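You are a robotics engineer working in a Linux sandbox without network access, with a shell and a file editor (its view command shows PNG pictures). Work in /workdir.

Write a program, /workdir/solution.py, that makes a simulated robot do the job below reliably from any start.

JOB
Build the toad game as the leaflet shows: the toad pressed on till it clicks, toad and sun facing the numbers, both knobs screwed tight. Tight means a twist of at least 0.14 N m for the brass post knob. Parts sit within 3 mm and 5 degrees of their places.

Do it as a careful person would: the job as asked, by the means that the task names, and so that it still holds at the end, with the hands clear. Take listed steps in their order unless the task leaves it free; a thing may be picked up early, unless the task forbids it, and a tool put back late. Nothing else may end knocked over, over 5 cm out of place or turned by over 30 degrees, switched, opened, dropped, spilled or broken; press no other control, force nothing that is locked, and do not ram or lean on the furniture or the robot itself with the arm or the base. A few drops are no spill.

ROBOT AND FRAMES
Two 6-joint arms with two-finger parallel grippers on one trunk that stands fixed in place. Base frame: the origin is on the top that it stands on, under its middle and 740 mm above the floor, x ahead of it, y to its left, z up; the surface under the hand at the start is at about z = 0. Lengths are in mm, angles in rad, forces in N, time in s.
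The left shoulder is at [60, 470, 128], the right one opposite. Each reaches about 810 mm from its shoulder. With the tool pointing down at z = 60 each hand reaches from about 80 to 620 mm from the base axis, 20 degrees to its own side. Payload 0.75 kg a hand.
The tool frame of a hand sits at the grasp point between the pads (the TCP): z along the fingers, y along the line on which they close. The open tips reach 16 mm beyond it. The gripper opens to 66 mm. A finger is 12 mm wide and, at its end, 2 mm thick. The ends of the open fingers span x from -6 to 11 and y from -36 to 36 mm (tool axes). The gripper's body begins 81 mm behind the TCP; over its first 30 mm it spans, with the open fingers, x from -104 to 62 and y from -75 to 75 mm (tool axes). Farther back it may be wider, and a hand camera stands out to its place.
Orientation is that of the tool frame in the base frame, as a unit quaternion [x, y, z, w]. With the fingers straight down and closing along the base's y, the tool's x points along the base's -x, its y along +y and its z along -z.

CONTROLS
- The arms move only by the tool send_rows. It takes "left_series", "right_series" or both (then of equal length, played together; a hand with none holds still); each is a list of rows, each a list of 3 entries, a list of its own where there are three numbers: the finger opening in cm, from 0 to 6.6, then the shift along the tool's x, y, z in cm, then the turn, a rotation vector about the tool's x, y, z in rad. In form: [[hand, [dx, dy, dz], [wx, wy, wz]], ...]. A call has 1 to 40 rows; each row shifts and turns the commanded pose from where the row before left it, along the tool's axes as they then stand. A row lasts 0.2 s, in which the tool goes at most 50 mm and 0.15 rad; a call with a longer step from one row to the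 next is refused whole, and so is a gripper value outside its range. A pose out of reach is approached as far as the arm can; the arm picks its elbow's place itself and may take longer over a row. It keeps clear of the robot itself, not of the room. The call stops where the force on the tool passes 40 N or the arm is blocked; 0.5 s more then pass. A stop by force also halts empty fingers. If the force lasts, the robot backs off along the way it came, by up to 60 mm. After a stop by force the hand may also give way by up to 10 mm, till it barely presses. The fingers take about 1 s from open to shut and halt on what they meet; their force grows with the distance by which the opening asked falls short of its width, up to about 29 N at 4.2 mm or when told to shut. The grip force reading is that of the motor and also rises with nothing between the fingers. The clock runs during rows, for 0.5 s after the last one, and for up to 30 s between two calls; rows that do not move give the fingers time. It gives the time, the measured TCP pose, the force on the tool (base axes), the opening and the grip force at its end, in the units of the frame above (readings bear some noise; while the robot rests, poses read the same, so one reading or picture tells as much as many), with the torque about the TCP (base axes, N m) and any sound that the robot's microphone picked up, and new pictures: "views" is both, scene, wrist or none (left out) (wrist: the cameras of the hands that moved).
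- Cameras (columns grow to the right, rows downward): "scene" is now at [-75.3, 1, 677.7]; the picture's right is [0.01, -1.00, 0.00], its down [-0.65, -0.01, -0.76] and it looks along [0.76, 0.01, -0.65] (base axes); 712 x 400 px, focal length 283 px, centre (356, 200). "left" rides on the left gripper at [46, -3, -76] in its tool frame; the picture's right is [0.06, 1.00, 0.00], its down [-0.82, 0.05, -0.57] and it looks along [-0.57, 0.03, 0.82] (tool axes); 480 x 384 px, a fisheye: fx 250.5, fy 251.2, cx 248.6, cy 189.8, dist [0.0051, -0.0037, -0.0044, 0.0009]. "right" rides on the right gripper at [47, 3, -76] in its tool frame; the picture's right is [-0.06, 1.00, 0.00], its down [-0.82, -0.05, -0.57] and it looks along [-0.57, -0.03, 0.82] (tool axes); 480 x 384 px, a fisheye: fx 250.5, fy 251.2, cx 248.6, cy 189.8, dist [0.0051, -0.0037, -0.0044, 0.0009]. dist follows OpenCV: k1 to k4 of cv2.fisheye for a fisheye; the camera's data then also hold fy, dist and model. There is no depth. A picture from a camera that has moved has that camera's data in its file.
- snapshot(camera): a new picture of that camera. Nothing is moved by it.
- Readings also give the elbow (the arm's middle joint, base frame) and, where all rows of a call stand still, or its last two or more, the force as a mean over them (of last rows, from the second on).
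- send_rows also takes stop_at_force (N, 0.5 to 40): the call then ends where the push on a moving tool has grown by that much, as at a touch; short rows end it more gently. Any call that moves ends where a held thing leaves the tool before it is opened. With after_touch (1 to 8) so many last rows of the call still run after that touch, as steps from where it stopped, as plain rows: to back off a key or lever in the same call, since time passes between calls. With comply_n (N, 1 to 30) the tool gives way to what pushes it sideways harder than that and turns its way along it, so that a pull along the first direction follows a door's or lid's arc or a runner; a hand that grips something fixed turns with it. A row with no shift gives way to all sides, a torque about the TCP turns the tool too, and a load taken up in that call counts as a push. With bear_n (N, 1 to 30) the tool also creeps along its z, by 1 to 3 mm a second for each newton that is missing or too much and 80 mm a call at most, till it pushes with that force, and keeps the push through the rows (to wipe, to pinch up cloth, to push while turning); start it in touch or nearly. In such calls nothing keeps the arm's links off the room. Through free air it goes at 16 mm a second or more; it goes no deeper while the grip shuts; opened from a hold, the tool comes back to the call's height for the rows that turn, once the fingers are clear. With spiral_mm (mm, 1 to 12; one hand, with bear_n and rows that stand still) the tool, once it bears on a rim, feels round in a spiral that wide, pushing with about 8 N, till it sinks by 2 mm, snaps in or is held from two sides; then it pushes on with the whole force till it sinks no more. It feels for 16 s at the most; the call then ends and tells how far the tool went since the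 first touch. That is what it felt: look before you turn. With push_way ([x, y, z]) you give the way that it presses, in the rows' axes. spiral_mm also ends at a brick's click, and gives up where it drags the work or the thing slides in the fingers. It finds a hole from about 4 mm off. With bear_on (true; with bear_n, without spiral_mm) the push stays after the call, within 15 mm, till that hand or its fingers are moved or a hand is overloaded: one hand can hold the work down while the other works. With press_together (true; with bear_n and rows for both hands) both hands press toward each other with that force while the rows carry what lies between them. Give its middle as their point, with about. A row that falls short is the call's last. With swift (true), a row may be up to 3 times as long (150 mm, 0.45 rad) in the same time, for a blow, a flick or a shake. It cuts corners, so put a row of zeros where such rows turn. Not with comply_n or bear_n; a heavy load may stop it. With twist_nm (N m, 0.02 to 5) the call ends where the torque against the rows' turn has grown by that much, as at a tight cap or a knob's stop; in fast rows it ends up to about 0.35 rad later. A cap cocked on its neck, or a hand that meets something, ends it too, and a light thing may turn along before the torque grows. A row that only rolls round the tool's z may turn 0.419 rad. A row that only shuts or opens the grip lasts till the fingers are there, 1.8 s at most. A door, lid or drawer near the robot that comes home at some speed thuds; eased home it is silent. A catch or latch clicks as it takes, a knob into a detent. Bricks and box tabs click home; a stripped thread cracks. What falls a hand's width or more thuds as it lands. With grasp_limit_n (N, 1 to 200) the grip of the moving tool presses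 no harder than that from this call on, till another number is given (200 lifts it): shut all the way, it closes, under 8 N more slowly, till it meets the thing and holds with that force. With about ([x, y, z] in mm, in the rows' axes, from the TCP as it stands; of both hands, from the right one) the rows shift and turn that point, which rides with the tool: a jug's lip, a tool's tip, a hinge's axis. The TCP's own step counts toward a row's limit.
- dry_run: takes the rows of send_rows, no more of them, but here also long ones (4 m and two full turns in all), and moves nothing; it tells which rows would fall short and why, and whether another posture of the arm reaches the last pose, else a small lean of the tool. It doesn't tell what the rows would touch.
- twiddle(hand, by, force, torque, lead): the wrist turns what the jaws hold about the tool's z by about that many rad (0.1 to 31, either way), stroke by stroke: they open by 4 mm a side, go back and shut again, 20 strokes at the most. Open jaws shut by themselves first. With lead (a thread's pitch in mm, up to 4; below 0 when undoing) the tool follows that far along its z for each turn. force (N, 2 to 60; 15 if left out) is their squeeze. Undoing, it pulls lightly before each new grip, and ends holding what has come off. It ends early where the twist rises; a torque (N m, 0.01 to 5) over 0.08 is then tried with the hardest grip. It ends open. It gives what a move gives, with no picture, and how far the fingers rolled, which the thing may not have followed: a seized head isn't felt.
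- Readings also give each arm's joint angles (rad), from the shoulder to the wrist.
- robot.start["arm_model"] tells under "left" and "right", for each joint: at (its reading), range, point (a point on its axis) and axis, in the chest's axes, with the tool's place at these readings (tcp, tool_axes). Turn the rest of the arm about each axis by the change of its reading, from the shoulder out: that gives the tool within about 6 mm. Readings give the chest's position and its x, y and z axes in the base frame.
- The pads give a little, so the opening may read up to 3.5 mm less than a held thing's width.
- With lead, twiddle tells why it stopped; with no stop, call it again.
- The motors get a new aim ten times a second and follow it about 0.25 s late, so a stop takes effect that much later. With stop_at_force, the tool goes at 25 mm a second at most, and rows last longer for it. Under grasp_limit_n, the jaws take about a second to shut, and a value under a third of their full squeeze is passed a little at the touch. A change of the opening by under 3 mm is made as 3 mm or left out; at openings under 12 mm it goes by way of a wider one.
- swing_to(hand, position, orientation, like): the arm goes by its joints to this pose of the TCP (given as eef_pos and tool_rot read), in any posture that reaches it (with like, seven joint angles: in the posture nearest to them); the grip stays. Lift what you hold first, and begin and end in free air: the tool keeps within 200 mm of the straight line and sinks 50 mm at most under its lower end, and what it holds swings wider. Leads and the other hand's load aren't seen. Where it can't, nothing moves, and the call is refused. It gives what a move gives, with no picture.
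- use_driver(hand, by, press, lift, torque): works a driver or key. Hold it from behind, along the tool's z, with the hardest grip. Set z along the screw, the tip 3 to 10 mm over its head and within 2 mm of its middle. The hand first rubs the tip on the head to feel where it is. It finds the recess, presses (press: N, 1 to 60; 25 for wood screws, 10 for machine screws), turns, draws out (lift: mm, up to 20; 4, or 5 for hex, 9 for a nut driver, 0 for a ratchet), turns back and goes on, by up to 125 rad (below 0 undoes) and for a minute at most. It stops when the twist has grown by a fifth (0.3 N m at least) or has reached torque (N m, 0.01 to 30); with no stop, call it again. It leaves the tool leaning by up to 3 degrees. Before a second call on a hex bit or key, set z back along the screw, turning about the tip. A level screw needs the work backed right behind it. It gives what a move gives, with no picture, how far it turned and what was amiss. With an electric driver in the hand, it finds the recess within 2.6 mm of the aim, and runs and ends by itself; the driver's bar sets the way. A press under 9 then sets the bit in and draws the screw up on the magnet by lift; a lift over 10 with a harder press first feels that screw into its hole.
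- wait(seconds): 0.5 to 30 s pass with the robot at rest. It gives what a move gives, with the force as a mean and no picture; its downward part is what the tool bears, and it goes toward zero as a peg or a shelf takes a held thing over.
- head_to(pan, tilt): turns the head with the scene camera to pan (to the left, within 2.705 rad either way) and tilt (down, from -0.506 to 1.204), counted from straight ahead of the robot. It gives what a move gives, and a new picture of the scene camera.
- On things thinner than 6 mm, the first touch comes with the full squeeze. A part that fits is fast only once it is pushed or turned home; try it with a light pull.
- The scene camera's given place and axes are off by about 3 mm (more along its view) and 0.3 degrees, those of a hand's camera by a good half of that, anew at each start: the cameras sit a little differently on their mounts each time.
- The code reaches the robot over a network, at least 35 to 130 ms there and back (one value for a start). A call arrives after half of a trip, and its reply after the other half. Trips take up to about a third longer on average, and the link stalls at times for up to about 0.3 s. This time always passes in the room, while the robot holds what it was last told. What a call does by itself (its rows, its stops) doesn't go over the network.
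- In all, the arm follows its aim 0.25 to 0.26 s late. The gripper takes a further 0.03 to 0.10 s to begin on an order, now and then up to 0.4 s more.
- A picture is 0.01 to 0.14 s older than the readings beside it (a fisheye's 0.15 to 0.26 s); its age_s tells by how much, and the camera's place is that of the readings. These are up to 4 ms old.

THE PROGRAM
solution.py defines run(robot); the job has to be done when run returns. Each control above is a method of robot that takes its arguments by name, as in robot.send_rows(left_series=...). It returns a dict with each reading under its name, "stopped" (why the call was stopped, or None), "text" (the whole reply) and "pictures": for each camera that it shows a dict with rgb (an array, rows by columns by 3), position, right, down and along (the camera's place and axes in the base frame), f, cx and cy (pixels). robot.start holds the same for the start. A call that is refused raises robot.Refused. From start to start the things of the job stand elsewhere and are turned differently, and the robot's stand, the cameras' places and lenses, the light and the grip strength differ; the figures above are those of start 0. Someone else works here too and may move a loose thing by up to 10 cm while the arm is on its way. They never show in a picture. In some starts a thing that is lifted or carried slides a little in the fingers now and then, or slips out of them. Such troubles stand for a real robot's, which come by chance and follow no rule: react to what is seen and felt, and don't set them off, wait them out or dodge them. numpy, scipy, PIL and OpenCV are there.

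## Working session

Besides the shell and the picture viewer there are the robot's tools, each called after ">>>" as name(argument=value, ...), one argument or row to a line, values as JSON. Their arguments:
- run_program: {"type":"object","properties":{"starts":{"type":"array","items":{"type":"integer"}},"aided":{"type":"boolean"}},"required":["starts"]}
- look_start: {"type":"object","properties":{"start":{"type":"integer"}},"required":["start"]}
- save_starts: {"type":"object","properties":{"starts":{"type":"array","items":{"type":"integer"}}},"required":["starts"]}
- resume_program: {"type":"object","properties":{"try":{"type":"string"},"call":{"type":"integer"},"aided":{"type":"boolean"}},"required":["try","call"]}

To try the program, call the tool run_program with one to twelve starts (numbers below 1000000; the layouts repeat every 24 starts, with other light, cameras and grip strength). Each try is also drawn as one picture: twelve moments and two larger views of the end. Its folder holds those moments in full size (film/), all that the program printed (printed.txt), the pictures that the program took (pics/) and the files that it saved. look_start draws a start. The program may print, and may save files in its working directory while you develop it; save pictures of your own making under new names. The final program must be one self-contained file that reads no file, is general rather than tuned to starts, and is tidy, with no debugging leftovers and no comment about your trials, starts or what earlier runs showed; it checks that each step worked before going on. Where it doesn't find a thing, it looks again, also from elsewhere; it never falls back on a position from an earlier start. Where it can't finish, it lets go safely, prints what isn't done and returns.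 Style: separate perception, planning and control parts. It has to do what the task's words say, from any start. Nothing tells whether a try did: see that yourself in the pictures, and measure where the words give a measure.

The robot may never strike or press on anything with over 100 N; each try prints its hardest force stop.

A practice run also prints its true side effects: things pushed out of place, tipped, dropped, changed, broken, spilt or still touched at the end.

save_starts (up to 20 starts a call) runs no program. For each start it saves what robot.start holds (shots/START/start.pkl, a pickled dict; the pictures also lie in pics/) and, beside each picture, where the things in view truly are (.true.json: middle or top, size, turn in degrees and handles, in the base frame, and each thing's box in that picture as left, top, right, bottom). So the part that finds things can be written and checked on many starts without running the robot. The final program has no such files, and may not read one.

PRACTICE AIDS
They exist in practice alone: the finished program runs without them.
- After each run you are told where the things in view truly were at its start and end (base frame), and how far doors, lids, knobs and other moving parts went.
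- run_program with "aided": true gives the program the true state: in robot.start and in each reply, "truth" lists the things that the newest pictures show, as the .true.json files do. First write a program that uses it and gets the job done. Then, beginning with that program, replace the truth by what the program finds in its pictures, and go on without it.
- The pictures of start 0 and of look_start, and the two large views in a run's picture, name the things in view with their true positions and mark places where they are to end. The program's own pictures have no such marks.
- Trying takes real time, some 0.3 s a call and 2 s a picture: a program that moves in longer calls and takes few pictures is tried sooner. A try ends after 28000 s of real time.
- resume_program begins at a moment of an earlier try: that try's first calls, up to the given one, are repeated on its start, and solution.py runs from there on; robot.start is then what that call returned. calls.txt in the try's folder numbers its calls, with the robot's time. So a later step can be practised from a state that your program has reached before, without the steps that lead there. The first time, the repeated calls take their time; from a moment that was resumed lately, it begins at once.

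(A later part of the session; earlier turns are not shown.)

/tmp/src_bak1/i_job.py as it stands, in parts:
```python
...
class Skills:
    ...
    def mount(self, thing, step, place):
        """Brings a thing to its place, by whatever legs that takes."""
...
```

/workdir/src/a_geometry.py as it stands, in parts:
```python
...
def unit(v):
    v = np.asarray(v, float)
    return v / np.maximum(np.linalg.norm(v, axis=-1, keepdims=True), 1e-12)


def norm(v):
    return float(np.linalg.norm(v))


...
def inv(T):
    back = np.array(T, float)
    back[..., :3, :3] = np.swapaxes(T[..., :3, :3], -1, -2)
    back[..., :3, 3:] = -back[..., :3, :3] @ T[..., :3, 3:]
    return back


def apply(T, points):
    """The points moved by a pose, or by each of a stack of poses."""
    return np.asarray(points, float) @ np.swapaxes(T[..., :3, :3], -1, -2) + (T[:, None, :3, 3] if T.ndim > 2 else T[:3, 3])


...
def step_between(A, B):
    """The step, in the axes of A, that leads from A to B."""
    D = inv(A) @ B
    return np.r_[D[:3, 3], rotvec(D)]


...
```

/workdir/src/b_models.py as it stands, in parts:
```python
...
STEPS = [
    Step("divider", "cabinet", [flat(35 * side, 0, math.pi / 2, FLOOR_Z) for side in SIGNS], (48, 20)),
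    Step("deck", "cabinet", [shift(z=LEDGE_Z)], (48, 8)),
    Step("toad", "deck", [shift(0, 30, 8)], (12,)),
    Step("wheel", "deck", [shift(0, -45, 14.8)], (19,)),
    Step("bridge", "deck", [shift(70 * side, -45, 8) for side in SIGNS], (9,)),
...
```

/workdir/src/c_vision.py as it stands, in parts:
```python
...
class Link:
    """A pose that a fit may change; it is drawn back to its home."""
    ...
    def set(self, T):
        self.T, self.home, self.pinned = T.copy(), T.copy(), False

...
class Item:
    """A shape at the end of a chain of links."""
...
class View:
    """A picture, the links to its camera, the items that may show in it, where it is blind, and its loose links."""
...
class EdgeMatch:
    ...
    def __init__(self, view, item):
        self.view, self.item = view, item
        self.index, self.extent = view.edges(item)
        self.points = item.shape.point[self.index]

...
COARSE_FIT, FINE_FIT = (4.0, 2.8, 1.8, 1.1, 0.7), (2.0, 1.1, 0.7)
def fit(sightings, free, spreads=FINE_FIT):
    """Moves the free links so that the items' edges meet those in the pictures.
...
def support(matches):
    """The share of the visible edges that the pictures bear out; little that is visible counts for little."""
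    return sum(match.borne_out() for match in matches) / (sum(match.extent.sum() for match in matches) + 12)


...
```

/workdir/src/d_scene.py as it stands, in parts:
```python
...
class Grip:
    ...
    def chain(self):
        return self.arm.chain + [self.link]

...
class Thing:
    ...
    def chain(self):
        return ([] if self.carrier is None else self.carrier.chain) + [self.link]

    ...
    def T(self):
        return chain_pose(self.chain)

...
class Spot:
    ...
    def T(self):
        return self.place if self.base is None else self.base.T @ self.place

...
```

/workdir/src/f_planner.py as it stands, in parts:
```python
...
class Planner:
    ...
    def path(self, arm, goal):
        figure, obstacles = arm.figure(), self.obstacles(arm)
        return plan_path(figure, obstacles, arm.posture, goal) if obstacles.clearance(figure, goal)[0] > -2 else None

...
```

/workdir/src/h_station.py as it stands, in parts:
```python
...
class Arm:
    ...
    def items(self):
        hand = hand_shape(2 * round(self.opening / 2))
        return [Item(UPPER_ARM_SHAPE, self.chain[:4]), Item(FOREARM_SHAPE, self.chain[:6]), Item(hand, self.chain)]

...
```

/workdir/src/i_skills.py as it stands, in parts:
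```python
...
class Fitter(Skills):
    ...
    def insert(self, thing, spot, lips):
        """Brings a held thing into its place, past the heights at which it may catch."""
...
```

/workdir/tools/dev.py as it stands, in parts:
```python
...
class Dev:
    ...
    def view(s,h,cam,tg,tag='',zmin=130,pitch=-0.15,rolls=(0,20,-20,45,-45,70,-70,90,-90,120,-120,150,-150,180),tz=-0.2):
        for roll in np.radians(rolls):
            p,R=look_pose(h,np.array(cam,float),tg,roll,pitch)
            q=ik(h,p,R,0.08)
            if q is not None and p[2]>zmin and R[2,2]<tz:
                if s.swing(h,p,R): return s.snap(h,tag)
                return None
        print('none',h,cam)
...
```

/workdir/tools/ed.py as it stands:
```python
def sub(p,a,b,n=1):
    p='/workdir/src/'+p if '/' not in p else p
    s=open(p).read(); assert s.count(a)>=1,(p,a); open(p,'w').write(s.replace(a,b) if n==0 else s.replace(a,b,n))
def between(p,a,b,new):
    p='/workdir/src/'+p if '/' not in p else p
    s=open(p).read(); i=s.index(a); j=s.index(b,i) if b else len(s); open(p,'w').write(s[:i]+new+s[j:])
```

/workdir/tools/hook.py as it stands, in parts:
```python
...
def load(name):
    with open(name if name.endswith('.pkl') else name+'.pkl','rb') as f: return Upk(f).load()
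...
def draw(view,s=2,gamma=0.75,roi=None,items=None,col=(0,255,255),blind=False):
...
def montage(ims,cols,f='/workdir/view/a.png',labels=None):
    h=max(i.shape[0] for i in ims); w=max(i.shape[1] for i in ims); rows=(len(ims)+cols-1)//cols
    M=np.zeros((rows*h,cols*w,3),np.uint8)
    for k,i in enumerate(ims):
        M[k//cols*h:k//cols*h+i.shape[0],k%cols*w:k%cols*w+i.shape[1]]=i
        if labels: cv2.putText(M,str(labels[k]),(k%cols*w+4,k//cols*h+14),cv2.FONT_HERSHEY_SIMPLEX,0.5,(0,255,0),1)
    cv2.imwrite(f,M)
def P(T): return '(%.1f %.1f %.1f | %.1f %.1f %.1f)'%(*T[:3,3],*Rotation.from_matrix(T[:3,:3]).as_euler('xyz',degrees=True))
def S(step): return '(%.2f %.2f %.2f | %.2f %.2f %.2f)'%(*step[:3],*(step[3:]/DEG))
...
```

View /workdir/view/a.png

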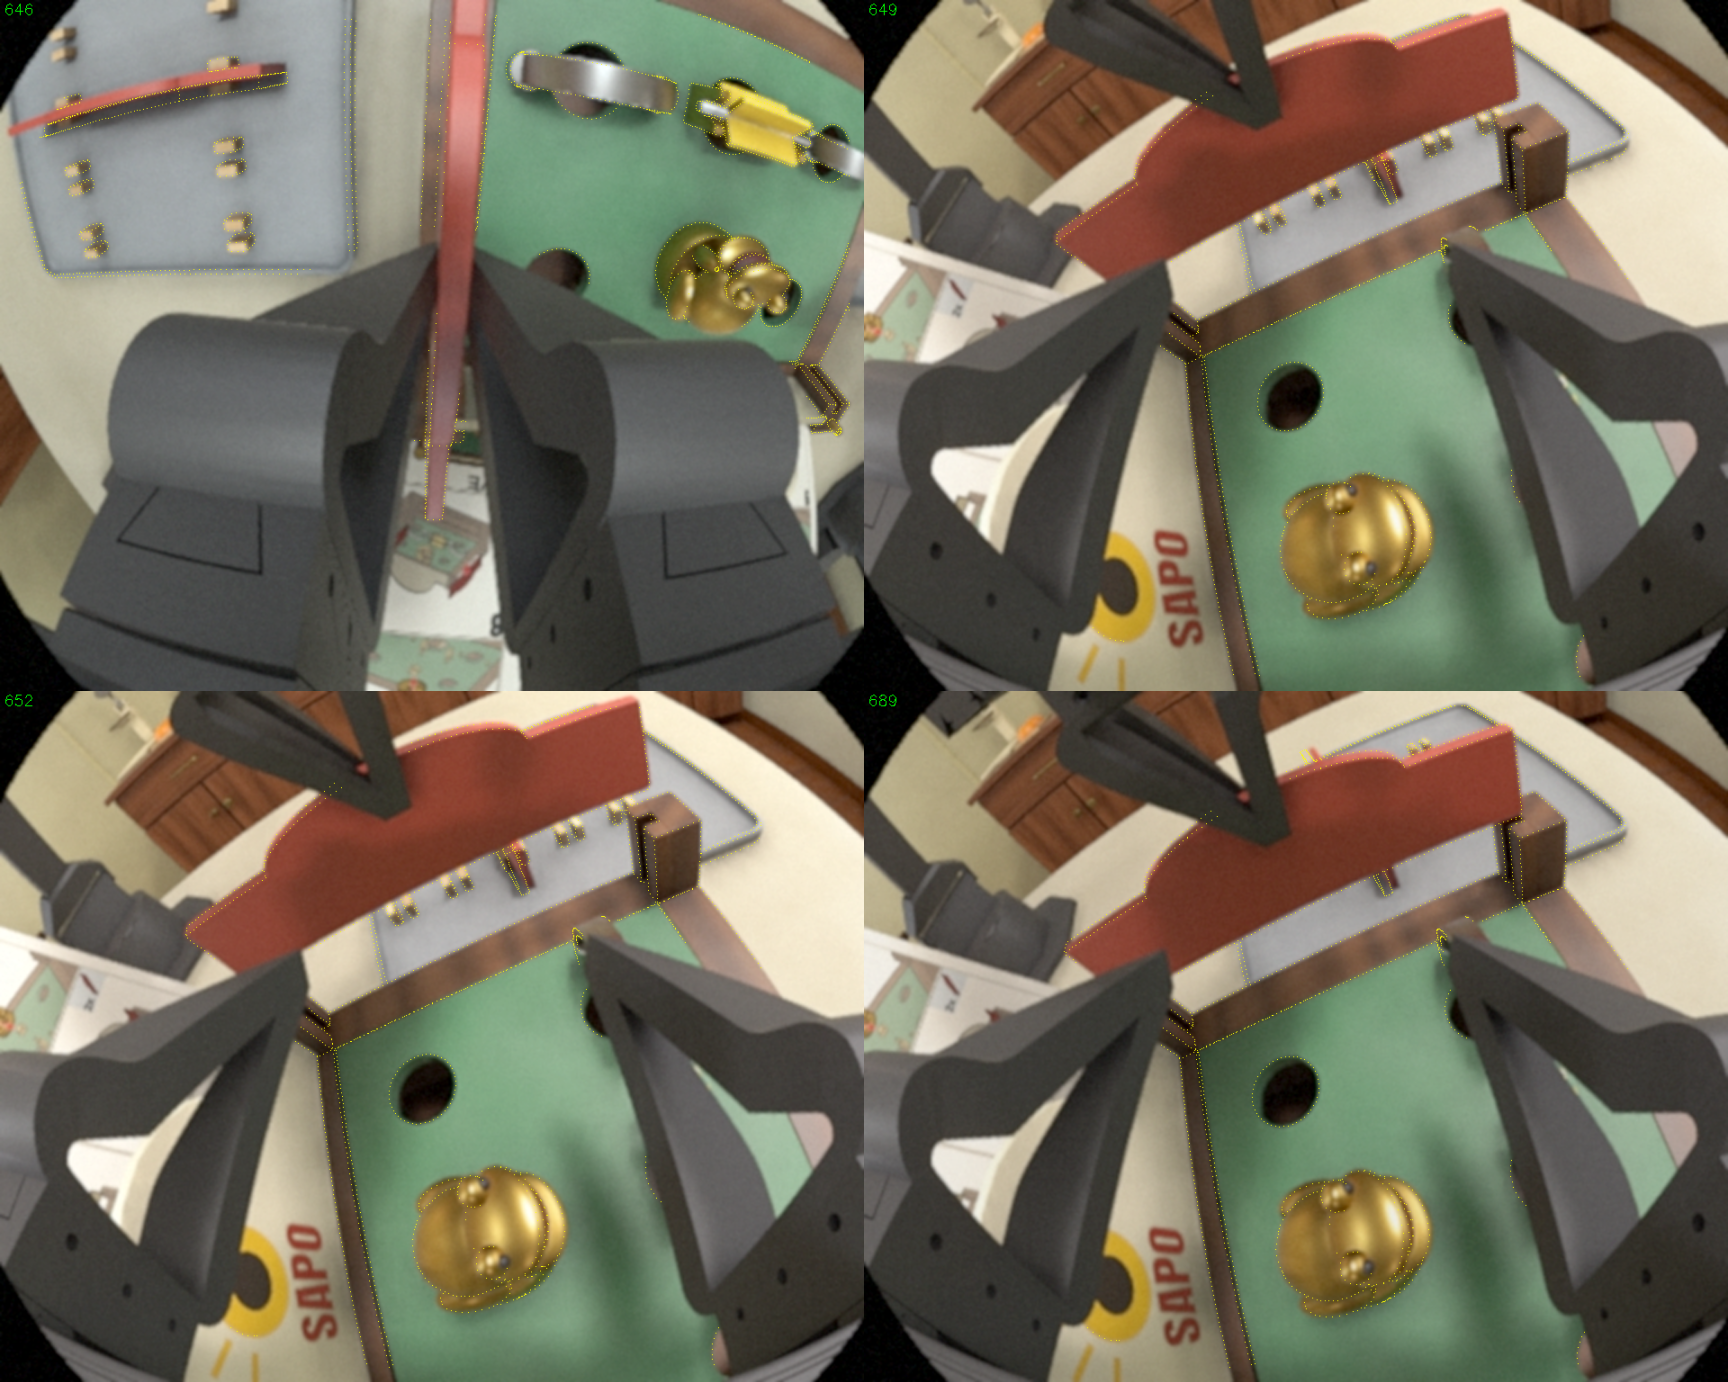

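```bash
cd /workdir; ls runs/041_start100/pics | head -8; ls runs/041_start100/pics | wc -l; ls runs/039_start100/pics | tail -4; python3 - <<'E'
import json,glob
for run in ('041_start100','039_start100'):
  fs=sorted(glob.glob(f'/workdir/runs/{run}/pics/*.true.json'))
  print(run,len(fs))
  for f in fs[-200::8] if run[2]=='9' else fs[:40]:
    for t in json.load(open(f))['things']:
        if t['name']=='red side board' and t['centre'][2]>60: print(f.split('/')[-1],t)
E
```

```text
677_right.json
677_right.png
678_scene.json
678_scene.png
682_left.json
682_left.png
685_left.json
685_left.png
140
992_right.json
992_right.png
998_left.json
998_left.png
041_start100 0
039_start100 0
```

```bash
cd /workdir; cat > /tmp/t8.py <<'E'
exec(open('/workdir/tools/mv.py').read())
def study(run,ns,kind='side board'):
    vs=[load('runs/%s/v%d'%(run,n)) for n in ns]
    ref=vs[-1]; things=[i for i in ref.items if isinstance(i,Thing)]
    b=[t for t in things if t.held][0]; tool=b.carrier.arm.T; mount=b.carrier.arm.mount.T
    print('nominal mount diff',S(step_between(b.carrier.arm.nominal_mount,mount)))
    B=Item(b.shape,[Link(b.T)]); fixed=[Item(t.shape,[Link(t.T)]) for t in things if t.kind in('cabinet','deck')]
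    cab=[t for t in things if t.kind=='cabinet'][0]; spot=min((cab.T@p for s in STEPS if s.kind==kind for p in s.places),key=lambda T:norm(T[:3,3]-b.T[:3,3]))
    W=[]
    for v in vs:
        others=[i for i in v.items if not(isinstance(i,Thing) and (i.held or i.kind in('cabinet','deck')))]
        W.append(View(v.picture,[Link(v.T)],others+fixed+[B],v.blind))
    free={w.chain[0]:(3,1) for w in W}; free[fixed[1].chain[0]]=((1,1,0.3),0.3)
    fit([(w,i) for w in W for i in fixed],free,COARSE_FIT)
    for w,v in zip(W,vs): print('cam moved',S(step_between(v.T,w.T)),'sd',np.sqrt(np.diag(w.chain[0].covariance))*[1,1,1,57,57,57],[round(support(fit([(w,i)],{Link(np.eye(4)):(1,1)},(0.7,))),2) for i in fixed])
    tool=W[0].T@inv(mount)
    for sel in ([0],[1,2],[0,1,2]):
        B.chain[0].set(b.T); m=fit([(W[k],B) for k in sel],{B.chain[0]:(3,3)},COARSE_FIT)
        print(sel,'in tool',P(inv(tool)@B.T),'in spot',P(inv(spot)@B.T),'ev %.2f'%support(m),'sd',np.sqrt(np.diag(B.chain[0].covariance))*[1,1,1,57,57,57])
    return W,B
W,B=study('041_start100',(646,649,652))
montage([draw(W[0],5,roi=(190,0,110,330),items=[B]+W[0].items[-3:-1]),draw(W[2],5,roi=(300,0,160,330),items=[B]+W[2].items[-3:-1])],2)
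study('039_start100',(646,649,652))
E
python3 /tmp/t8.py
```

```text
nominal mount diff (-0.34 -0.34 -0.68 | 0.01 0.01 -0.01)
cam moved (0.07 0.36 0.24 | 0.16 0.14 0.02) sd [0.45 0.77 0.5  0.2  0.13 0.08] [np.float64(0.86), np.float64(0.87)]
cam moved (0.81 0.73 -0.40 | 0.21 -0.17 -0.07) sd [0.54 0.64 0.22 0.16 0.15 0.06] [np.float64(0.89), np.float64(0.9)]
cam moved (0.66 0.68 -0.39 | 0.19 -0.27 0.01) sd [0.53 0.63 0.22 0.16 0.15 0.06] [np.float64(0.89), np.float64(0.9)]
[0] in tool (2.6 1.7 50.4 | 179.6 -0.0 0.4) in spot (-1.4 -0.9 54.6 | -0.6 0.0 179.6) ev 0.76 sd [0.38 0.1  0.66 0.14 0.6  0.07]
[1, 2] in tool (1.4 -1.2 50.0 | -175.7 0.3 0.3) in spot (-0.2 -3.8 55.0 | 4.1 -0.4 179.8) ev 0.86 sd [0.15 0.19 0.15 0.27 0.18 0.24]
[0, 1, 2] in tool (1.6 -1.1 50.3 | -176.9 0.1 -0.2) in spot (-0.4 -3.6 54.7 | 3.0 -0.1 -179.7) ev 0.78 sd [0.12 0.12 0.06 0.15 0.07 0.06]
nominal mount diff (-0.34 -0.34 -0.68 | 0.01 0.01 -0.01)
cam moved (0.14 0.66 0.62 | 0.25 -0.03 -0.25) sd [0.43 0.77 0.54 0.21 0.13 0.08] [np.float64(0.86), np.float64(0.81)]
cam moved (0.77 0.09 -0.06 | 0.03 -0.19 -0.27) sd [0.6  0.49 0.22 0.12 0.15 0.07] [np.float64(0.88), np.float64(0.83)]
cam moved (0.39 -0.20 0.01 | 0.05 -0.08 -0.05) sd [0.61 0.48 0.22 0.11 0.16 0.07] [np.float64(0.86), np.float64(0.84)]
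[0] in tool (4.8 0.3 44.5 | -179.5 3.8 -0.3) in spot (1.2 1.6 58.0 | 1.3 -4.4 -0.8) ev 0.81 sd [0.39 0.42 0.65 0.5  0.52 0.07]
[1, 2] in tool (3.6 4.7 50.6 | 176.1 -0.4 -0.4) in spot (-0.0 -2.6 51.9 | -3.1 -0.2 -0.6) ev 0.82 sd [0.18 0.26 0.22 0.34 0.24 0.31]
[0, 1, 2] in tool (3.9 4.5 50.5 | 176.3 -1.0 0.6) in spot (0.3 -2.5 52.0 | -2.9 0.4 -1.5) ev 0.81 sd [0.13 0.18 0.09 0.21 0.09 0.07]
```

View /workdir/view/a.png

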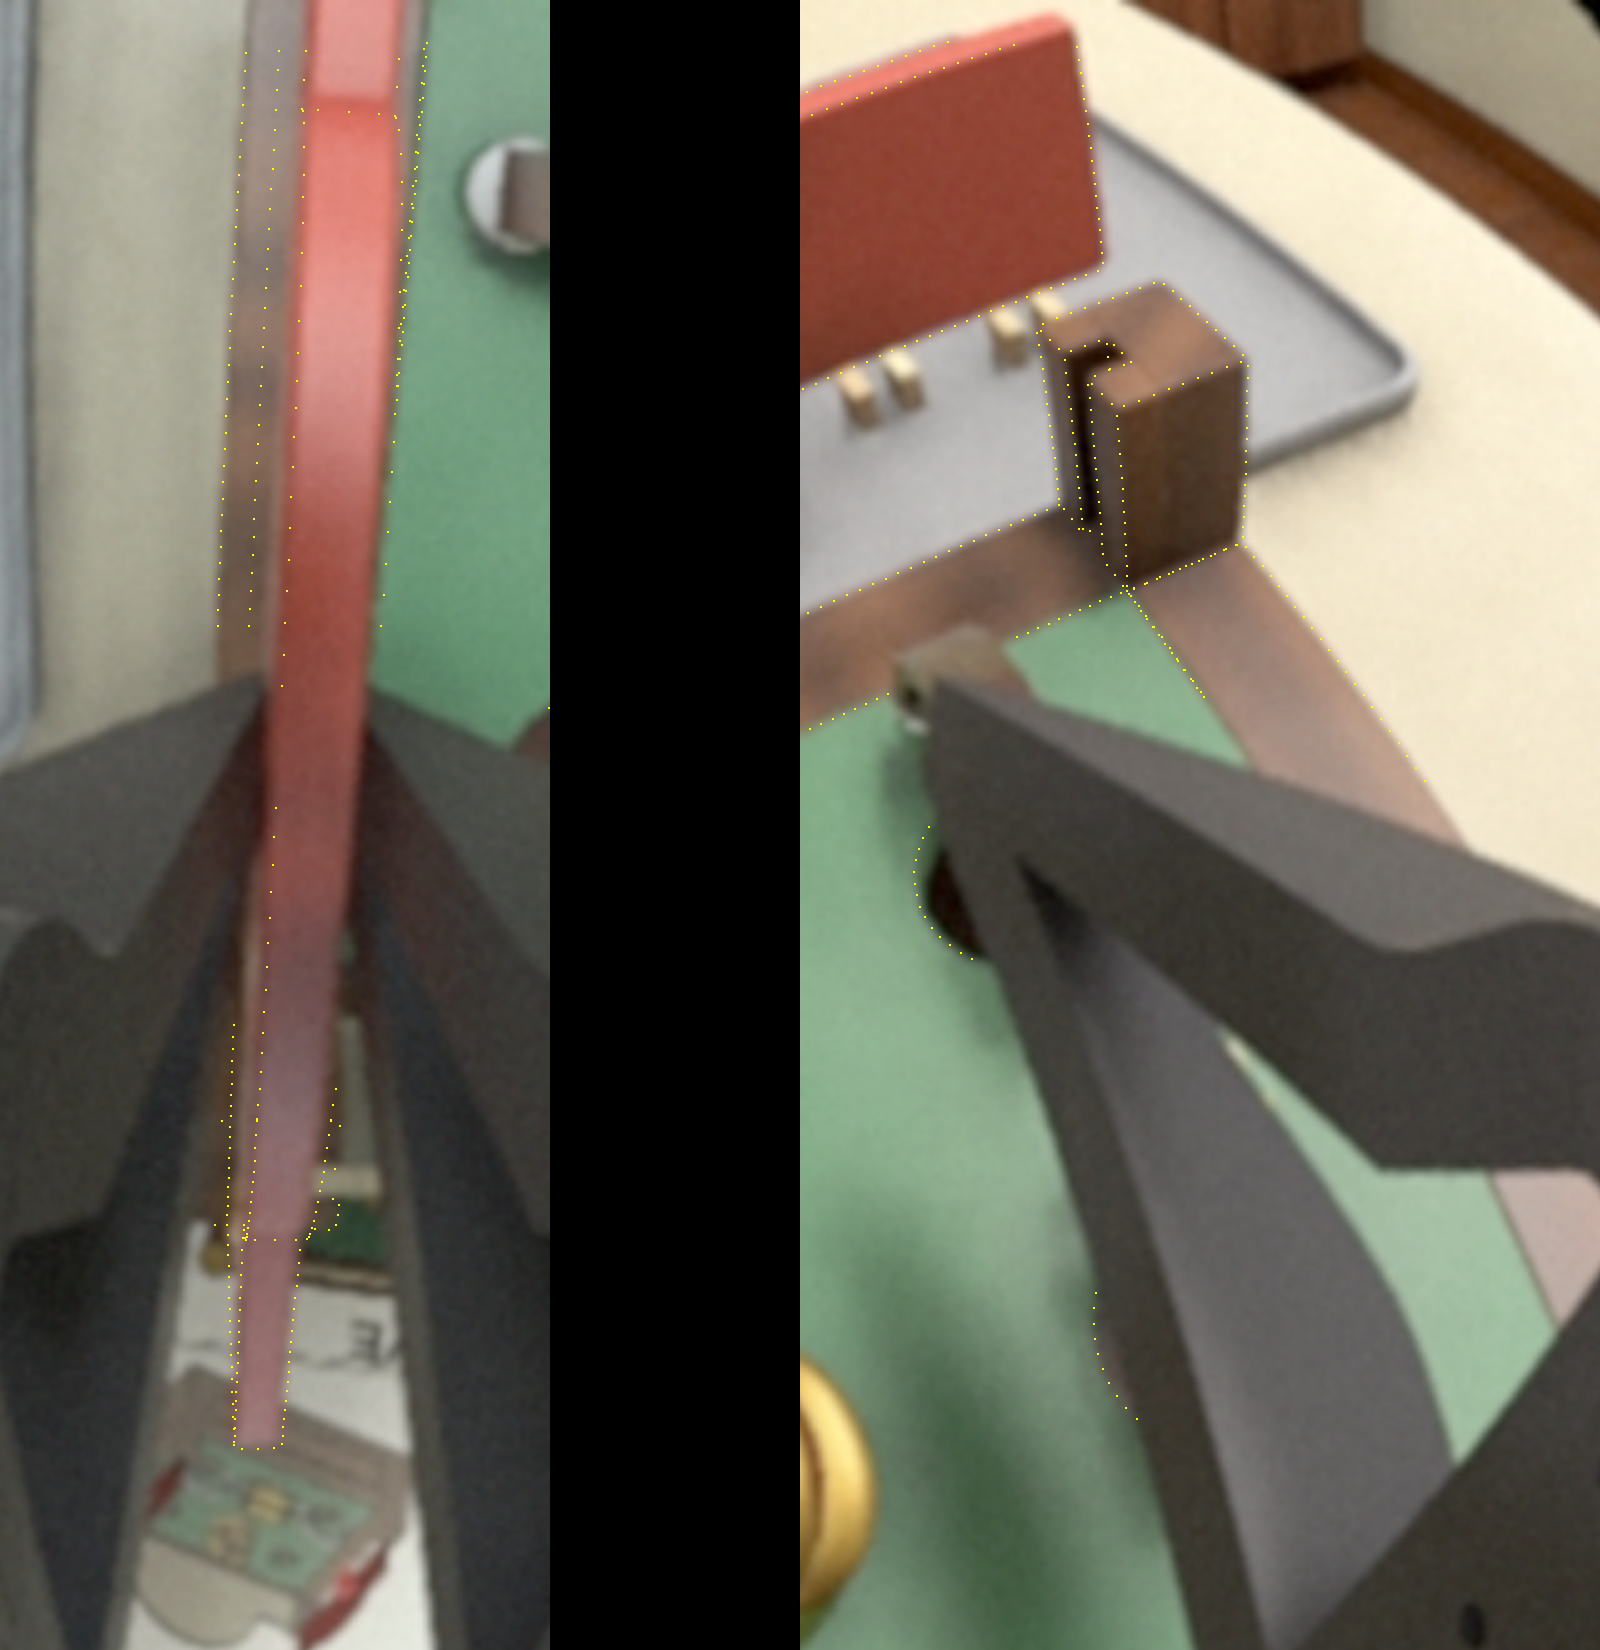

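```bash
cd /workdir; grep -h -A12 '"red side board"' shots/0/pics/000_scene.true.json | head -40 | tr -d ' \n'; echo; python3 - <<'E'
import json
for t in json.load(open('/workdir/shots/4/pics/000_scene.true.json'))['things']: print({k:v for k,v in t.items() if k!='box'})
E
```

```text
{"time_s":0.0,"things":[{"name":"toadgamecabinet","centre":[525.0,2.0,59.0],"size":[268.0,220.0,117.0],"yaw":90.0,"tilt":0,"foot_top_z":[0.0,117.0],"box":[309,192,410,268]},{"name":"creamsunboard","centre":[357.0,319.0,58.0],"size":[232.0,6.0,106.0],"yaw":83.0,"tilt":0,"foot_top_z":[5.0,111.0],"box":[197,259,284,290]},{"name":"redsideboard","centre":[402.0,314.0,32.0],"size":[186.0,6.0,54.0],"yaw":83.0,"tilt":0,"foot_top_z":[5.0,59.0],"box":[214,257,281,274]},{"name":"redsideboard","centre":[448.0,309.0,32.0],"size":[186.0,6.0,54.0],"yaw":83.0,"tilt":0,"foot_top_z":[5.0,59.0],"box":[222,244,286,261]},{"name":"paledivider","centre":[494.0,303.0,28.0],"size":[154.0,6.0,46.0],"yaw":83.0,"tilt":0,"foot_top_z":[5.0,51.0],"box":[234,232,286,248]},{"name":"paledivider","centre":[539.0,298.0,28.0],"size":[154.0,6.0,46.0],"yaw":83.0,"tilt":0,"foot_top_z":[5.0,51.0],"box":[241,222,291,237]},{"name":"greendeck","centre":[433.0,-282.0,40.0],"size":[218.0,170.0,34.0],"yaw":89.0,"tilt":0,"foot_top_z":[23.0,57.0],"box":[418,235,509,286]},{"name":"yellowpaddlewheel","centre":[578.0,-283.0,16.0],"size":[62.0,22.0,22.0],"yaw":89.0,"tilt":0,"foot_top_z":[5.0,27.0]},{"name":"chromebridge","centre":[585.0,232.0,23.0],"size":[67.0,15.0,37.0],"yaw":83.0,"tilt":0,"foot_top_z":[5.0,42.0],"box":[285,215,300,227]},{"name":"chromebridge","centre":[627.0,351.0,22.0],"size":[67.0,15.0,37.0],"yaw":-53.0,"tilt":6,"foot_top_z":[0.0,43.0],"box":[248,206,265,220]},{"name":"brasstoad","centre":[582.0,-202.0,34.0],"size":[46.0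,52.0,57.0],"yaw":89.0,"tilt":0,"foot_top_z":[5.0,62.0],"box":[421,218,430,232]},{"name":"brasspostknob","centre":[498.0,-455.0,9.0],"size":[27.0,27.0,18.0],"yaw":142.0,"tilt":0,"foot_top_z":[0.0,19.0],"box":[503,241,513,250]},{"name":"brasspostknob","centre":[621.0,-445.0,9.0],"size":[27.0,27.0,18.0],"yaw":-131.0,"tilt":0,"foot_top_z":[0.0,19.0],"box":[487,214,495,221]},{"name":"toadgameleaflet","centre":[171.0,116.0,133.0],"size":[420.0,193.0,265.0],"yaw":94.0,"tilt":0,"foot_top_z":[0.0,265.0],"box":[138,311,426,400]},{"name":"greypartstray","centre":[483.0,-283.0,12.0],"size":[260.0,300.0,23.0],"yaw":89.0,"tilt":0,"foot_top_z":[0.0,23.0],"box":[405,216,515,295]},{"name":"greypartstray","centre":[478.0,305.0,10.0],"size":[260.0,300.0,19.0],"yaw":83.0,"tilt":0,"foot_top_z":[0.0,19.0],"box":[194,211,313,299]}]}
{'name': 'toad game cabinet', 'centre': [577.0, 58.0, 59.0], 'size': [268.0, 220.0, 117.0], 'yaw': -85.0, 'tilt': 0, 'foot_top_z': [0.0, 117.0]}
{'name': 'cream sun board', 'centre': [398.0, 355.0, 58.0], 'size': [232.0, 6.0, 106.0], 'yaw': 90.0, 'tilt': 0, 'foot_top_z': [5.0, 111.0]}
{'name': 'red side board', 'centre': [444.0, 355.0, 32.0], 'size': [186.0, 6.0, 54.0], 'yaw': 90.0, 'tilt': 0, 'foot_top_z': [5.0, 59.0]}
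{'name': 'red side board', 'centre': [490.0, 355.0, 32.0], 'size': [186.0, 6.0, 54.0], 'yaw': 90.0, 'tilt': 0, 'foot_top_z': [5.0, 59.0]}
{'name': 'pale divider', 'centre': [536.0, 355.0, 28.0], 'size': [154.0, 6.0, 46.0], 'yaw': 90.0, 'tilt': 0, 'foot_top_z': [5.0, 51.0]}
{'name': 'pale divider', 'centre': [582.0, 355.0, 28.0], 'size': [154.0, 6.0, 46.0], 'yaw': 90.0, 'tilt': 0, 'foot_top_z': [5.0, 51.0]}
{'name': 'green deck', 'centre': [470.0, -245.0, 40.0], 'size': [218.0, 170.0, 34.0], 'yaw': 90.0, 'tilt': 0, 'foot_top_z': [23.0, 57.0]}
{'name': 'yellow paddle wheel', 'centre': [616.0, -283.0, 16.0], 'size': [62.0, 22.0, 22.0], 'yaw': -71.0, 'tilt': 0, 'foot_top_z': [5.0, 27.0]}
{'name': 'chrome bridge', 'centre': [635.0, 295.0, 23.0], 'size': [67.0, 15.0, 37.0], 'yaw': 90.0, 'tilt': 0, 'foot_top_z': [5.0, 42.0]}
{'name': 'chrome bridge', 'centre': [716.0, 344.0, 7.0], 'size': [67.0, 15.0, 37.0], 'yaw': 75.0, 'tilt': 94, 'foot_top_z': [-1.0, 16.0]}
{'name': 'brass toad', 'centre': [619.0, -163.0, 34.0], 'size': [46.0, 52.0, 57.0], 'yaw': 90.0, 'tilt': 0, 'foot_top_z': [5.0, 62.0]}
{'name': 'brass post knob', 'centre': [590.0, -345.0, 14.0], 'size': [27.0, 27.0, 18.0], 'yaw': 90.0, 'tilt': 0, 'foot_top_z': [5.0, 24.0]}
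{'name': 'brass post knob', 'centre': [539.0, -396.0, 9.0], 'size': [27.0, 27.0, 18.0], 'yaw': -7.0, 'tilt': 0, 'foot_top_z': [0.0, 19.0]}
{'name': 'toad game leaflet', 'centre': [195.0, 38.0, 133.0], 'size': [420.0, 193.0, 265.0], 'yaw': 79.0, 'tilt': 0, 'foot_top_z': [0.0, 265.0]}
{'name': 'grey parts tray', 'centre': [520.0, -245.0, 12.0], 'size': [260.0, 300.0, 23.0], 'yaw': 90.0, 'tilt': 0, 'foot_top_z': [0.0, 23.0]}
{'name': 'grey parts tray', 'centre': [520.0, 355.0, 10.0], 'size': [260.0, 300.0, 19.0], 'yaw': 90.0, 'tilt': 0, 'foot_top_z': [0.0, 19.0]}
```

```bash
cd /workdir; sed -n 138,300p src/a_geometry.py
```

```text
class Solid:
    """A convex body, given by its corners in the frame `place`, in which its bounding box is taken too."""

    def __init__(self, corners, colour, place=np.eye(4), edges=True):
        low, high = np.min(corners, axis=0), np.max(corners, axis=0)
        self.box_pose, self.box_half = place @ pose(position=(low + high) / 2), (high - low) / 2
        self.corners = apply(place, corners)
        self.colour, self.has_edges = colour, edges
        self.hull = ConvexHull(self.corners)
        _, first = np.unique(self.hull.equations.round(4) + 0.0, axis=0, return_index=True)
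        self.planes = self.hull.equations[first]
        self.centre = (self.corners.min(0) + self.corners.max(0)) / 2
        self.radius = np.linalg.norm(self.corners - self.centre, axis=1).max()

    def depth(self, points):
        """Below zero inside; outside, a lower bound of the distance."""
        return (points @ self.planes[:, :3].T + self.planes[:, 3]).max(-1)

    def creases(self):
        """Each edge as its two ends and the normals of its two faces."""
        hull = self.hull
        for i, others in enumerate(hull.neighbors):
            for k, j in enumerate(others):
                a, b = hull.equations[i, :3], hull.equations[j, :3]
                if i < j and a @ b < 0.9999:
                    p, q = self.corners[np.delete(hull.simplices[i], k)]
                    yield p, q, a, b

    def skin(self, spacing):
        """Points spread evenly over the faces, with their normals."""
        a, b, c = self.corners[self.hull.simplices].transpose(1, 0, 2)
        area = np.cumsum(np.linalg.norm(np.cross(b - a, c - a), axis=1) / 2)
        k = np.arange(int(area[-1] / spacing ** 2) + 1)
        face = np.searchsorted(area, (k + 0.5) / len(k) * area[-1])
        u, v = np.sqrt((0.5 + k * 0.7548777) % 1)[:, None], ((0.5 + k * 0.5698403) % 1)[:, None]
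        return (1 - u) * a[face] + u * (1 - v) * b[face] + u * v * c[face], self.hull.equations[face, :3]

    def crossing(self, eye, rays):
        """Where the rays eye + t * ray enter and leave."""
        slope = rays @ self.planes[:, :3].T
        height = eye @ self.planes[:, :3].T + self.planes[:, 3]
        t = -height / np.where(np.abs(slope) < 1e-9, 1e-9, slope)
        entering = slope <= -1e-9
        return np.where(entering, t, -np.inf).max(1), np.where(entering, np.inf, t).min(1)


def box(xs, ys, zs, colour, **options):
    return Solid(list(itertools.product(xs, ys, zs)), colour, **options)


def prism(outline, ys, colour, **options):
    """A convex outline in x and z, drawn out along y."""
    return Solid([(x, y, z) for x, z in outline for y in ys], colour, **options)


def ring(radius, sides):
    angles = np.arange(sides) * 2 * math.pi / sides
    return radius * np.c_[np.cos(angles), np.sin(angles)]


def lathe(profile, colour, place=np.eye(4), sides=24, stretch=1.0, **options):
    """A convex body of revolution about z; the profile lists radius and height."""
    corners = [(x, y, z) for radius, z in profile for x, y in ring(radius, sides)]
    return Solid(np.multiply(corners, stretch), colour, place, **options)


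def ellipsoid(radii, colour, place):
    profile = [(math.cos(a), math.sin(a)) for a in np.linspace(-1.35, 1.35, 8)]
    return lathe(profile, colour, place, sides=16, stretch=np.multiply(radii, 1.012))


class Shape:
    """A thing made of convex solids, with the points that vision and planning work on.

    Edge points have a direction and two face normals; a soft edge shows only as an outline.
    Holes are round and go through along z: x, y, radius, bottom, top.
    Marks are the points that have to come to their places; the corners of the footprint if none are given.
    """

    def __init__(self, solids, spacing=2.0, holes=(), symmetries=(), marks=None):
        self.solids, self.holes, self.spacing = solids, holes, spacing
        self.symmetries = [np.eye(4), *symmetries]
        self.corners = np.vstack([solid.corners for solid in solids])
        self.low, self.high = self.corners.min(0), self.corners.max(0)
        self.centre = (self.low + self.high) / 2
        self.radius = np.linalg.norm(self.corners - self.centre, axis=1).max()
        self.marks = np.array(marks or list(itertools.product(*zip(self.low[:2], self.high[:2]), [0])), float)
        self.box_poses = np.array([solid.box_pose for solid in solids])
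        self.box_halves = np.array([solid.box_half for solid in solids])
        self._sample_edges()
        self._sample_skin()

    def depth(self, points):
        depth = np.min([solid.depth(points) for solid in self.solids], axis=0)
        for x, y, radius, _, _ in self.holes:
            depth = np.maximum(depth, radius - np.hypot(points[:, 0] - x, points[:, 1] - y))
        return depth

    def _sample_edges(self):
        rows = [np.zeros((0, 13))]
        for solid in self.solids:
            for p, q, a, b in solid.creases() if solid.has_edges else ():
                count = max(1, round(norm(q - p) / self.spacing))
                along = (np.arange(count)[:, None] + 0.5) / count
                rest = np.r_[unit(q - p), a, b, norm(q - p) / count]
                rows.append(np.c_[p + along * (q - p), np.tile(rest, (count, 1))])
        rows = np.vstack(rows)
        point, a, b = rows[:, :3], rows[:, 6:9], rows[:, 9:12]
        across = unit(a - b)
        beside_a, beside_b = (self.depth(point + 0.1 * n + 0.2 * side * across) < 0 for n, side in ((a, 1), (b, -1)))
        beyond = self.depth(point + 0.15 * unit(a + b)) < 0
        free = ~beside_a & ~beside_b & ~beyond
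        inner = beyond & (beside_a != beside_b)
        rows[inner & beside_a, 6:9] = rows[inner & beside_a, 9:12]
        rows[inner & beside_b, 9:12] = rows[inner & beside_b, 6:9]
        soft = np.sum(a * b, axis=1) > math.cos(35 * DEG)
        rows = np.c_[rows, soft & free][free | inner]
        for x, y, radius, _, top in self.holes:
            out = np.c_[ring(1, round(6.3 * radius / self.spacing)), np.zeros(round(6.3 * radius / self.spacing))]
            rest = np.tile([self.spacing, 0], (len(out), 1))
            rows = np.vstack([rows, np.c_[out * radius + (x, y, top), np.cross(EZ, out), np.tile(EZ, (len(out), 1)), -out, rest]])
        self.point, self.direction, self.normal_a, self.normal_b = (rows[:, k:k + 3] for k in (0, 3, 6, 9))
        self.length, self.soft = rows[:, 12], rows[:, 13] > 0

    def _sample_skin(self):
        parts = [(*solid.skin(2 * self.spacing), solid.colour) for solid in self.solids]
        points, normals = np.vstack([p[0] for p in parts]), np.vstack([p[1] for p in parts])
        colours = np.concatenate([[p[2]] * len(p[0]) for p in parts])
        outer = (self.depth(points + 0.2 * normals) > 0) & (self.depth(points - 0.2 * normals) < 0)
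        self.skin, self.skin_normal, self.skin_colour = points[outer], normals[outer], colours[outer]

    def stances(self):
        """The turns that bring it from upright into each way in which it can lie at rest."""
        planes = ConvexHull(self.corners).equations
        heights, downs = -(planes[:, :3] @ self.skin.mean(0) + planes[:, 3]), [-EZ]
        for height, down in sorted(zip(heights, planes[:, :3]), key=lambda pair: pair[0]):
            steady = np.all(height * (planes[:, :3] @ down) < heights + 1e-3)
            if steady and max(S[:3, :3] @ down @ other for S in self.symmetries for other in downs) < math.cos(18 * DEG):
                downs.append(down)
        return np.array([turn(unit(np.cross(down + 1e-6, -EZ)), math.acos(np.clip(-down[2], -1, 1))) for down in downs])

    def laid(self, turns):
        """Poses with these turns in which it touches z = 0, with its middle over the origin."""
        offsets = np.c_[apply(turns, [self.centre])[:, 0, :2], apply(turns, self.corners)[..., 2].min(1)]
        return np.array([moved(T, -offset) for T, offset in zip(turns, offsets)])

    def hit(self, eye, rays):
        """The least t at which each ray eye + t * ray meets the shape; inf where it misses."""
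        nearest = np.full(len(rays), np.inf)
        ways = unit(rays)

        def passing(body, index):
            offset = body.centre - eye
            return index[offset @ offset - np.maximum(ways[index] @ offset, 0) ** 2 < body.radius ** 2]

        close = passing(self, np.arange(len(rays)))
        for solid in self.solids if len(close) else ():
            near = passing(solid, close)
            if len(near):
                enter, leave = solid.crossing(eye, rays[near])
                met = (enter < leave) & (leave > 0)
                nearest[near[met]] = np.minimum(nearest[near[met]], enter[met])
        return nearest
```

```bash
cd /workdir; python3 - <<'E'
import sys; sys.path.insert(0,'/workdir/tools')
from ed import *
f='a_geometry.py'
sub(f,"def __init__(self, solids, spacing=2.0, holes=(), symmetries=(), marks=None):\n        self.solids, self.holes, self.spacing = solids, holes, spacing",
"def __init__(self, solids, spacing=2.0, holes=(), symmetries=(), marks=None, rounding=0.0):\n        self.solids, self.holes, self.spacing, self.rounding = solids, holes, spacing, rounding")
sub(f,'''    def _sample_skin(self):''','''    def rounded(self, index, eye):
        """Where some edge points show to an eye, as the edges are rounded off."""
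        point, a, b = self.point[index], self.normal_a[index], self.normal_b[index]
        facing_a, facing_b = (np.sum((eye - point) * normal, axis=1, keepdims=True) for normal in (a, b))
        shown = unit(np.where(facing_a * facing_b < 0, np.abs(facing_b) * a + np.abs(facing_a) * b, a + b))
        return point + self.rounding * (shown - (a + b) / (1 + np.sum(a * b, axis=1, keepdims=True)))

    def _sample_skin(self):''')
sub('c_vision.py',"self.points = item.shape.point[self.index]","self.points = item.shape.rounded(self.index, apply(inv(item.T), view.T[:3, 3]))")
E
grep -n "observed" runs/039_start100/log.txt runs/037_start115/log.txt runs/037_start97/log.txt | cut -c1-140 | head -50; grep -n "=====" runs/037_start115/log.txt | cut -c1-80
```

```text
runs/039_start100/log.txt:51:[115 276 332] observed 3 x -0.8..-0.7 y -3.0..-1.5 z 59.1..63.8 (0.09 1.10 -2.31 | -0.43 0.90 0.50) [0.78 0.88]
runs/039_start100/log.txt:76:[171 346 445] observed 3 x 5.9..5.9 y 5.5..6.3 z 58.8..62.3 (-1.06 1.21 -1.97 | -1.13 -0.12 0.23) [0.78 0.9 ]
runs/039_start100/log.txt:101:[227 421 562] observed 3 x 1.5..1.6 y 2.8..2.9 z 57.0..59.5 (-0.07 0.14 -0.10 | 0.09 0.10 0.12) [0.81 0.79]
runs/039_start100/log.txt:148:[344 591 829] observed 3 x -0.4..3.4 y 1.0..4.3 z 23.9..25.9 (-2.88 -0.25 2.39 | -5.08 -1.75 -2.34) [0.89 0.96
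runs/039_start100/log.txt:179:[432 723 1030] observed 3 x -2.6..-2.6 y 4.0..4.0 z 32.1..33.5 (0.44 1.25 -0.38 | 0.12 -0.89 1.02) [0.87 0.93]
runs/039_start100/log.txt:208:[487 788 1148] observed 3 x -1.7..-1.2 y -1.2..-0.3 z 22.9..28.5 (-0.98 0.92 -1.53 | 1.19 5.92 0.92) [0.86 0.9
runs/039_start100/log.txt:234:[546 882 1294] observed 3 x 1.5..1.7 y 3.0..3.7 z 20.5..20.6 (-0.77 -0.21 0.03 | 0.05 0.31 -1.02) [0.88 0.91]
runs/039_start100/log.txt:258:[597 943 1401] observed 3 x 1.3..1.4 y 0.4..3.3 z 49.6..50.9 (-0.77 0.99 0.82 | -0.46 0.11 0.08) [0.82 0.86]
runs/039_start100/log.txt:286:[652 1012 1505] observed 3 x -0.1..0.1 y -3.7..-0.2 z 51.8..52.3 (-0.20 1.45 1.59 | -2.98 -0.38 0.43) [0.87 0.
runs/039_start100/log.txt:322:[790 1146 1764] observed 3 x -1.0..-1.0 y -1.3..-1.1 z 53.8..58.4 (-0.36 1.97 0.77 | -3.54 0.57 0.18) [0.87 0.
runs/039_start100/log.txt:360:[935 1285 2055] observed 3 x 0.1..0.1 y -2.0..-1.7 z 56.2..56.8 (-0.57 1.99 0.39 | -2.77 5.52 0.35) [0.87 0.6 
runs/039_start100/log.txt:396:[1067 1414 2323] observed 3 x 2.2..2.2 y -0.3..0.6 z 53.4..54.9 (-0.72 2.38 0.23 | -2.70 12.76 0.14) [0.86 0.5
runs/037_start115/log.txt:49:[105 285 325] observed 3 x -0.5..-0.5 y 1.4..1.8 z 63.8..64.1 (1.68 0.92 -1.32 | 0.06 -0.04 0.48) [0.88 0.87]
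runs/037_start115/log.txt:84:[187 393 471] observed 3 x -0.0..0.2 y 0.9..1.5 z 61.3..68.4 (3.37 -0.13 -2.43 | -0.40 -2.51 -0.36) [0.87 0.89]
runs/037_start115/log.txt:112:[263 481 615] observed 3 x 1.4..1.5 y 1.0..1.1 z 60.2..61.4 (1.09 -0.22 0.67 | -0.04 0.09 0.16) [0.87 0.74]
runs/037_start115/log.txt:159:[376 645 857] observed 3 x 0.2..2.2 y 2.0..3.8 z 22.8..24.4 (1.25 -0.55 -3.51 | -0.59 -4.95 0.65) [0.94 0.94]
runs/037_start115/log.txt:182:[439 724 974] observed 3 x -1.2..-1.2 y -0.1..-0.1 z 32.7..32.7 (-1.07 -0.26 -0.38 | -0.08 -0.23 -0.18) [0.93 
runs/037_start115/log.txt:207:[483 777 1059] observed 3 x -2.3..-1.9 y 4.1..5.6 z 27.9..30.0 (1.17 1.67 -3.47 | -0.17 0.17 0.82) [0.93 0.97]
runs/037_start115/log.txt:243:[569 900 1247] observed 3 x -1.5..-1.4 y -0.8..-0.5 z 20.1..20.9 (-1.11 0.37 0.67 | 0.51 0.52 -1.19) [0.95 0.9
runs/037_start115/log.txt:269:[624 965 1354] observed 3 x 5.2..5.4 y 2.1..4.8 z 43.8..51.3 (0.13 0.90 -0.57 | -0.00 -0.39 0.29) [0.9  0.92]
runs/037_start115/log.txt:313:[761 1104 1596] observed 3 x 2.7..2.8 y -2.8..-0.1 z 55.4..57.0 (1.43 1.06 -0.40 | 0.90 0.25 0.32) [0.93 0.78]
runs/037_start115/log.txt:344:[835 1215 1735] observed 3 x -0.2..-0.1 y 0.7..2.2 z 52.8..56.5 (1.27 -0.58 -0.25 | -0.74 -0.98 -0.34) [0.92 0
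runs/037_start115/log.txt:373:[886 1306 1853] observed 3 x 1.5..1.7 y -0.8..-0.7 z 28.1..28.1 (0.33 1.49 -2.41 | -0.57 -1.19 -1.03) [0.89 0.
runs/037_start115/log.txt:431:[1029 1506 2167] observed 3 x 0.5..0.7 y 0.4..1.0 z 25.2..25.2 (-0.49 0.03 -0.72 | 2.36 0.13 0.72) [0.86 0.83]
runs/037_start97/log.txt:53:[114 256 322] observed 3 x -1.5..-1.4 y -0.0..0.3 z 63.0..64.9 (1.42 -0.20 -0.20 | 1.68 0.16 1.03) [0.8  0.86]
runs/037_start97/log.txt:83:[192 359 463] observed 3 x 0.7..0.9 y -1.5..-0.3 z 55.6..61.0 (-1.70 0.12 1.64 | -0.16 2.32 0.39) [0.81 0.88]
runs/037_start97/log.txt:110:[261 443 596] observed 3 x -0.0..1.9 y -0.6..1.9 z 54.6..60.8 (0.37 0.10 0.56 | -0.21 0.08 0.01) [0.8  0.73]
runs/037_start97/log.txt:170:[439 638 901] observed 3 x -3.4..-1.5 y 5.2..6.9 z 23.9..25.2 (0.33 0.11 0.12 | 1.18 1.47 3.37) [0.88 0.92]
runs/037_start97/log.txt:200:[523 731 1049] observed 3 x 2.7..2.7 y -0.8..0.2 z 35.5..36.3 (-0.31 0.14 -1.34 | 0.20 -0.38 -0.23) [0.88 0.93]
runs/037_start97/log.txt:228:[579 797 1159] observed 3 x 1.0..1.2 y -3.8..-2.9 z 23.6..24.7 (0.75 0.56 -4.07 | 2.25 0.75 -0.45) [0.86 0.94]
runs/037_start97/log.txt:256:[646 904 1324] observed 3 x 0.4..0.5 y 5.3..6.0 z 21.7..22.7 (0.02 0.92 -1.06 | 1.01 0.85 -0.10) [0.87 0.94]
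runs/037_start97/log.txt:280:[697 972 1427] observed 3 x 1.0..1.0 y 7.5..7.8 z 47.3..48.4 (-1.41 0.05 0.29 | -0.39 0.09 -0.27) [0.86 0.91]
runs/037_start97/log.txt:306:[741 1030 1524] observed 3 x 3.3..3.4 y -2.3..-2.3 z 52.4..53.9 (0.46 -0.17 0.56 | 3.78 -0.38 0.55) [0.88 0.65]
runs/037_start97/log.txt:335:[816 1140 1670] observed 3 x 0.5..0.6 y 1.0..1.8 z 54.6..57.8 (1.59 -0.10 -1.07 | -0.62 -0.60 -0.18) [0.85 0.75
runs/037_start97/log.txt:370:[890 1244 1820] observed 3 x -2.0..-1.8 y -0.5..-0.1 z 29.1..29.1 (-0.81 -0.09 -0.94 | 1.20 1.52 0.12) [0.81 0.
runs/037_start97/log.txt:392:[942 1341 1988] observed 3 x 1.8..2.2 y 0.6..0.9 z 9.3..9.3 (-1.18 0.05 -0.96 | 1.46 6.60 -0.26) [0.76 0.69]
1:[0 0 0] ===== g ()
24:[48 158 182] ===== set_cabinet ()
33:[79 233 262] ===== build_in divider
69:[145 325 392] ===== build_in divider
101:[239 438 551] ===== build_in deck
126:[301 514 676] ===== ferry knob
145:[349 597 785] ===== build_in toad
171:[413 686 925] ===== build_in wheel
192:[458 741 1007] ===== build_in bridge
219:[508 801 1111] ===== build_in bridge
257:[599 928 1304] ===== build_in sun board
297:[736 1065 1544] ===== build_in side board
328:[794 1140 1658] ===== build_in side board
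357:[861 1242 1768] ===== build_in knob
419:[1003 1474 2121] ===== build_in knob
477:[1150 1670 2461] ===== clear_hands ()
```

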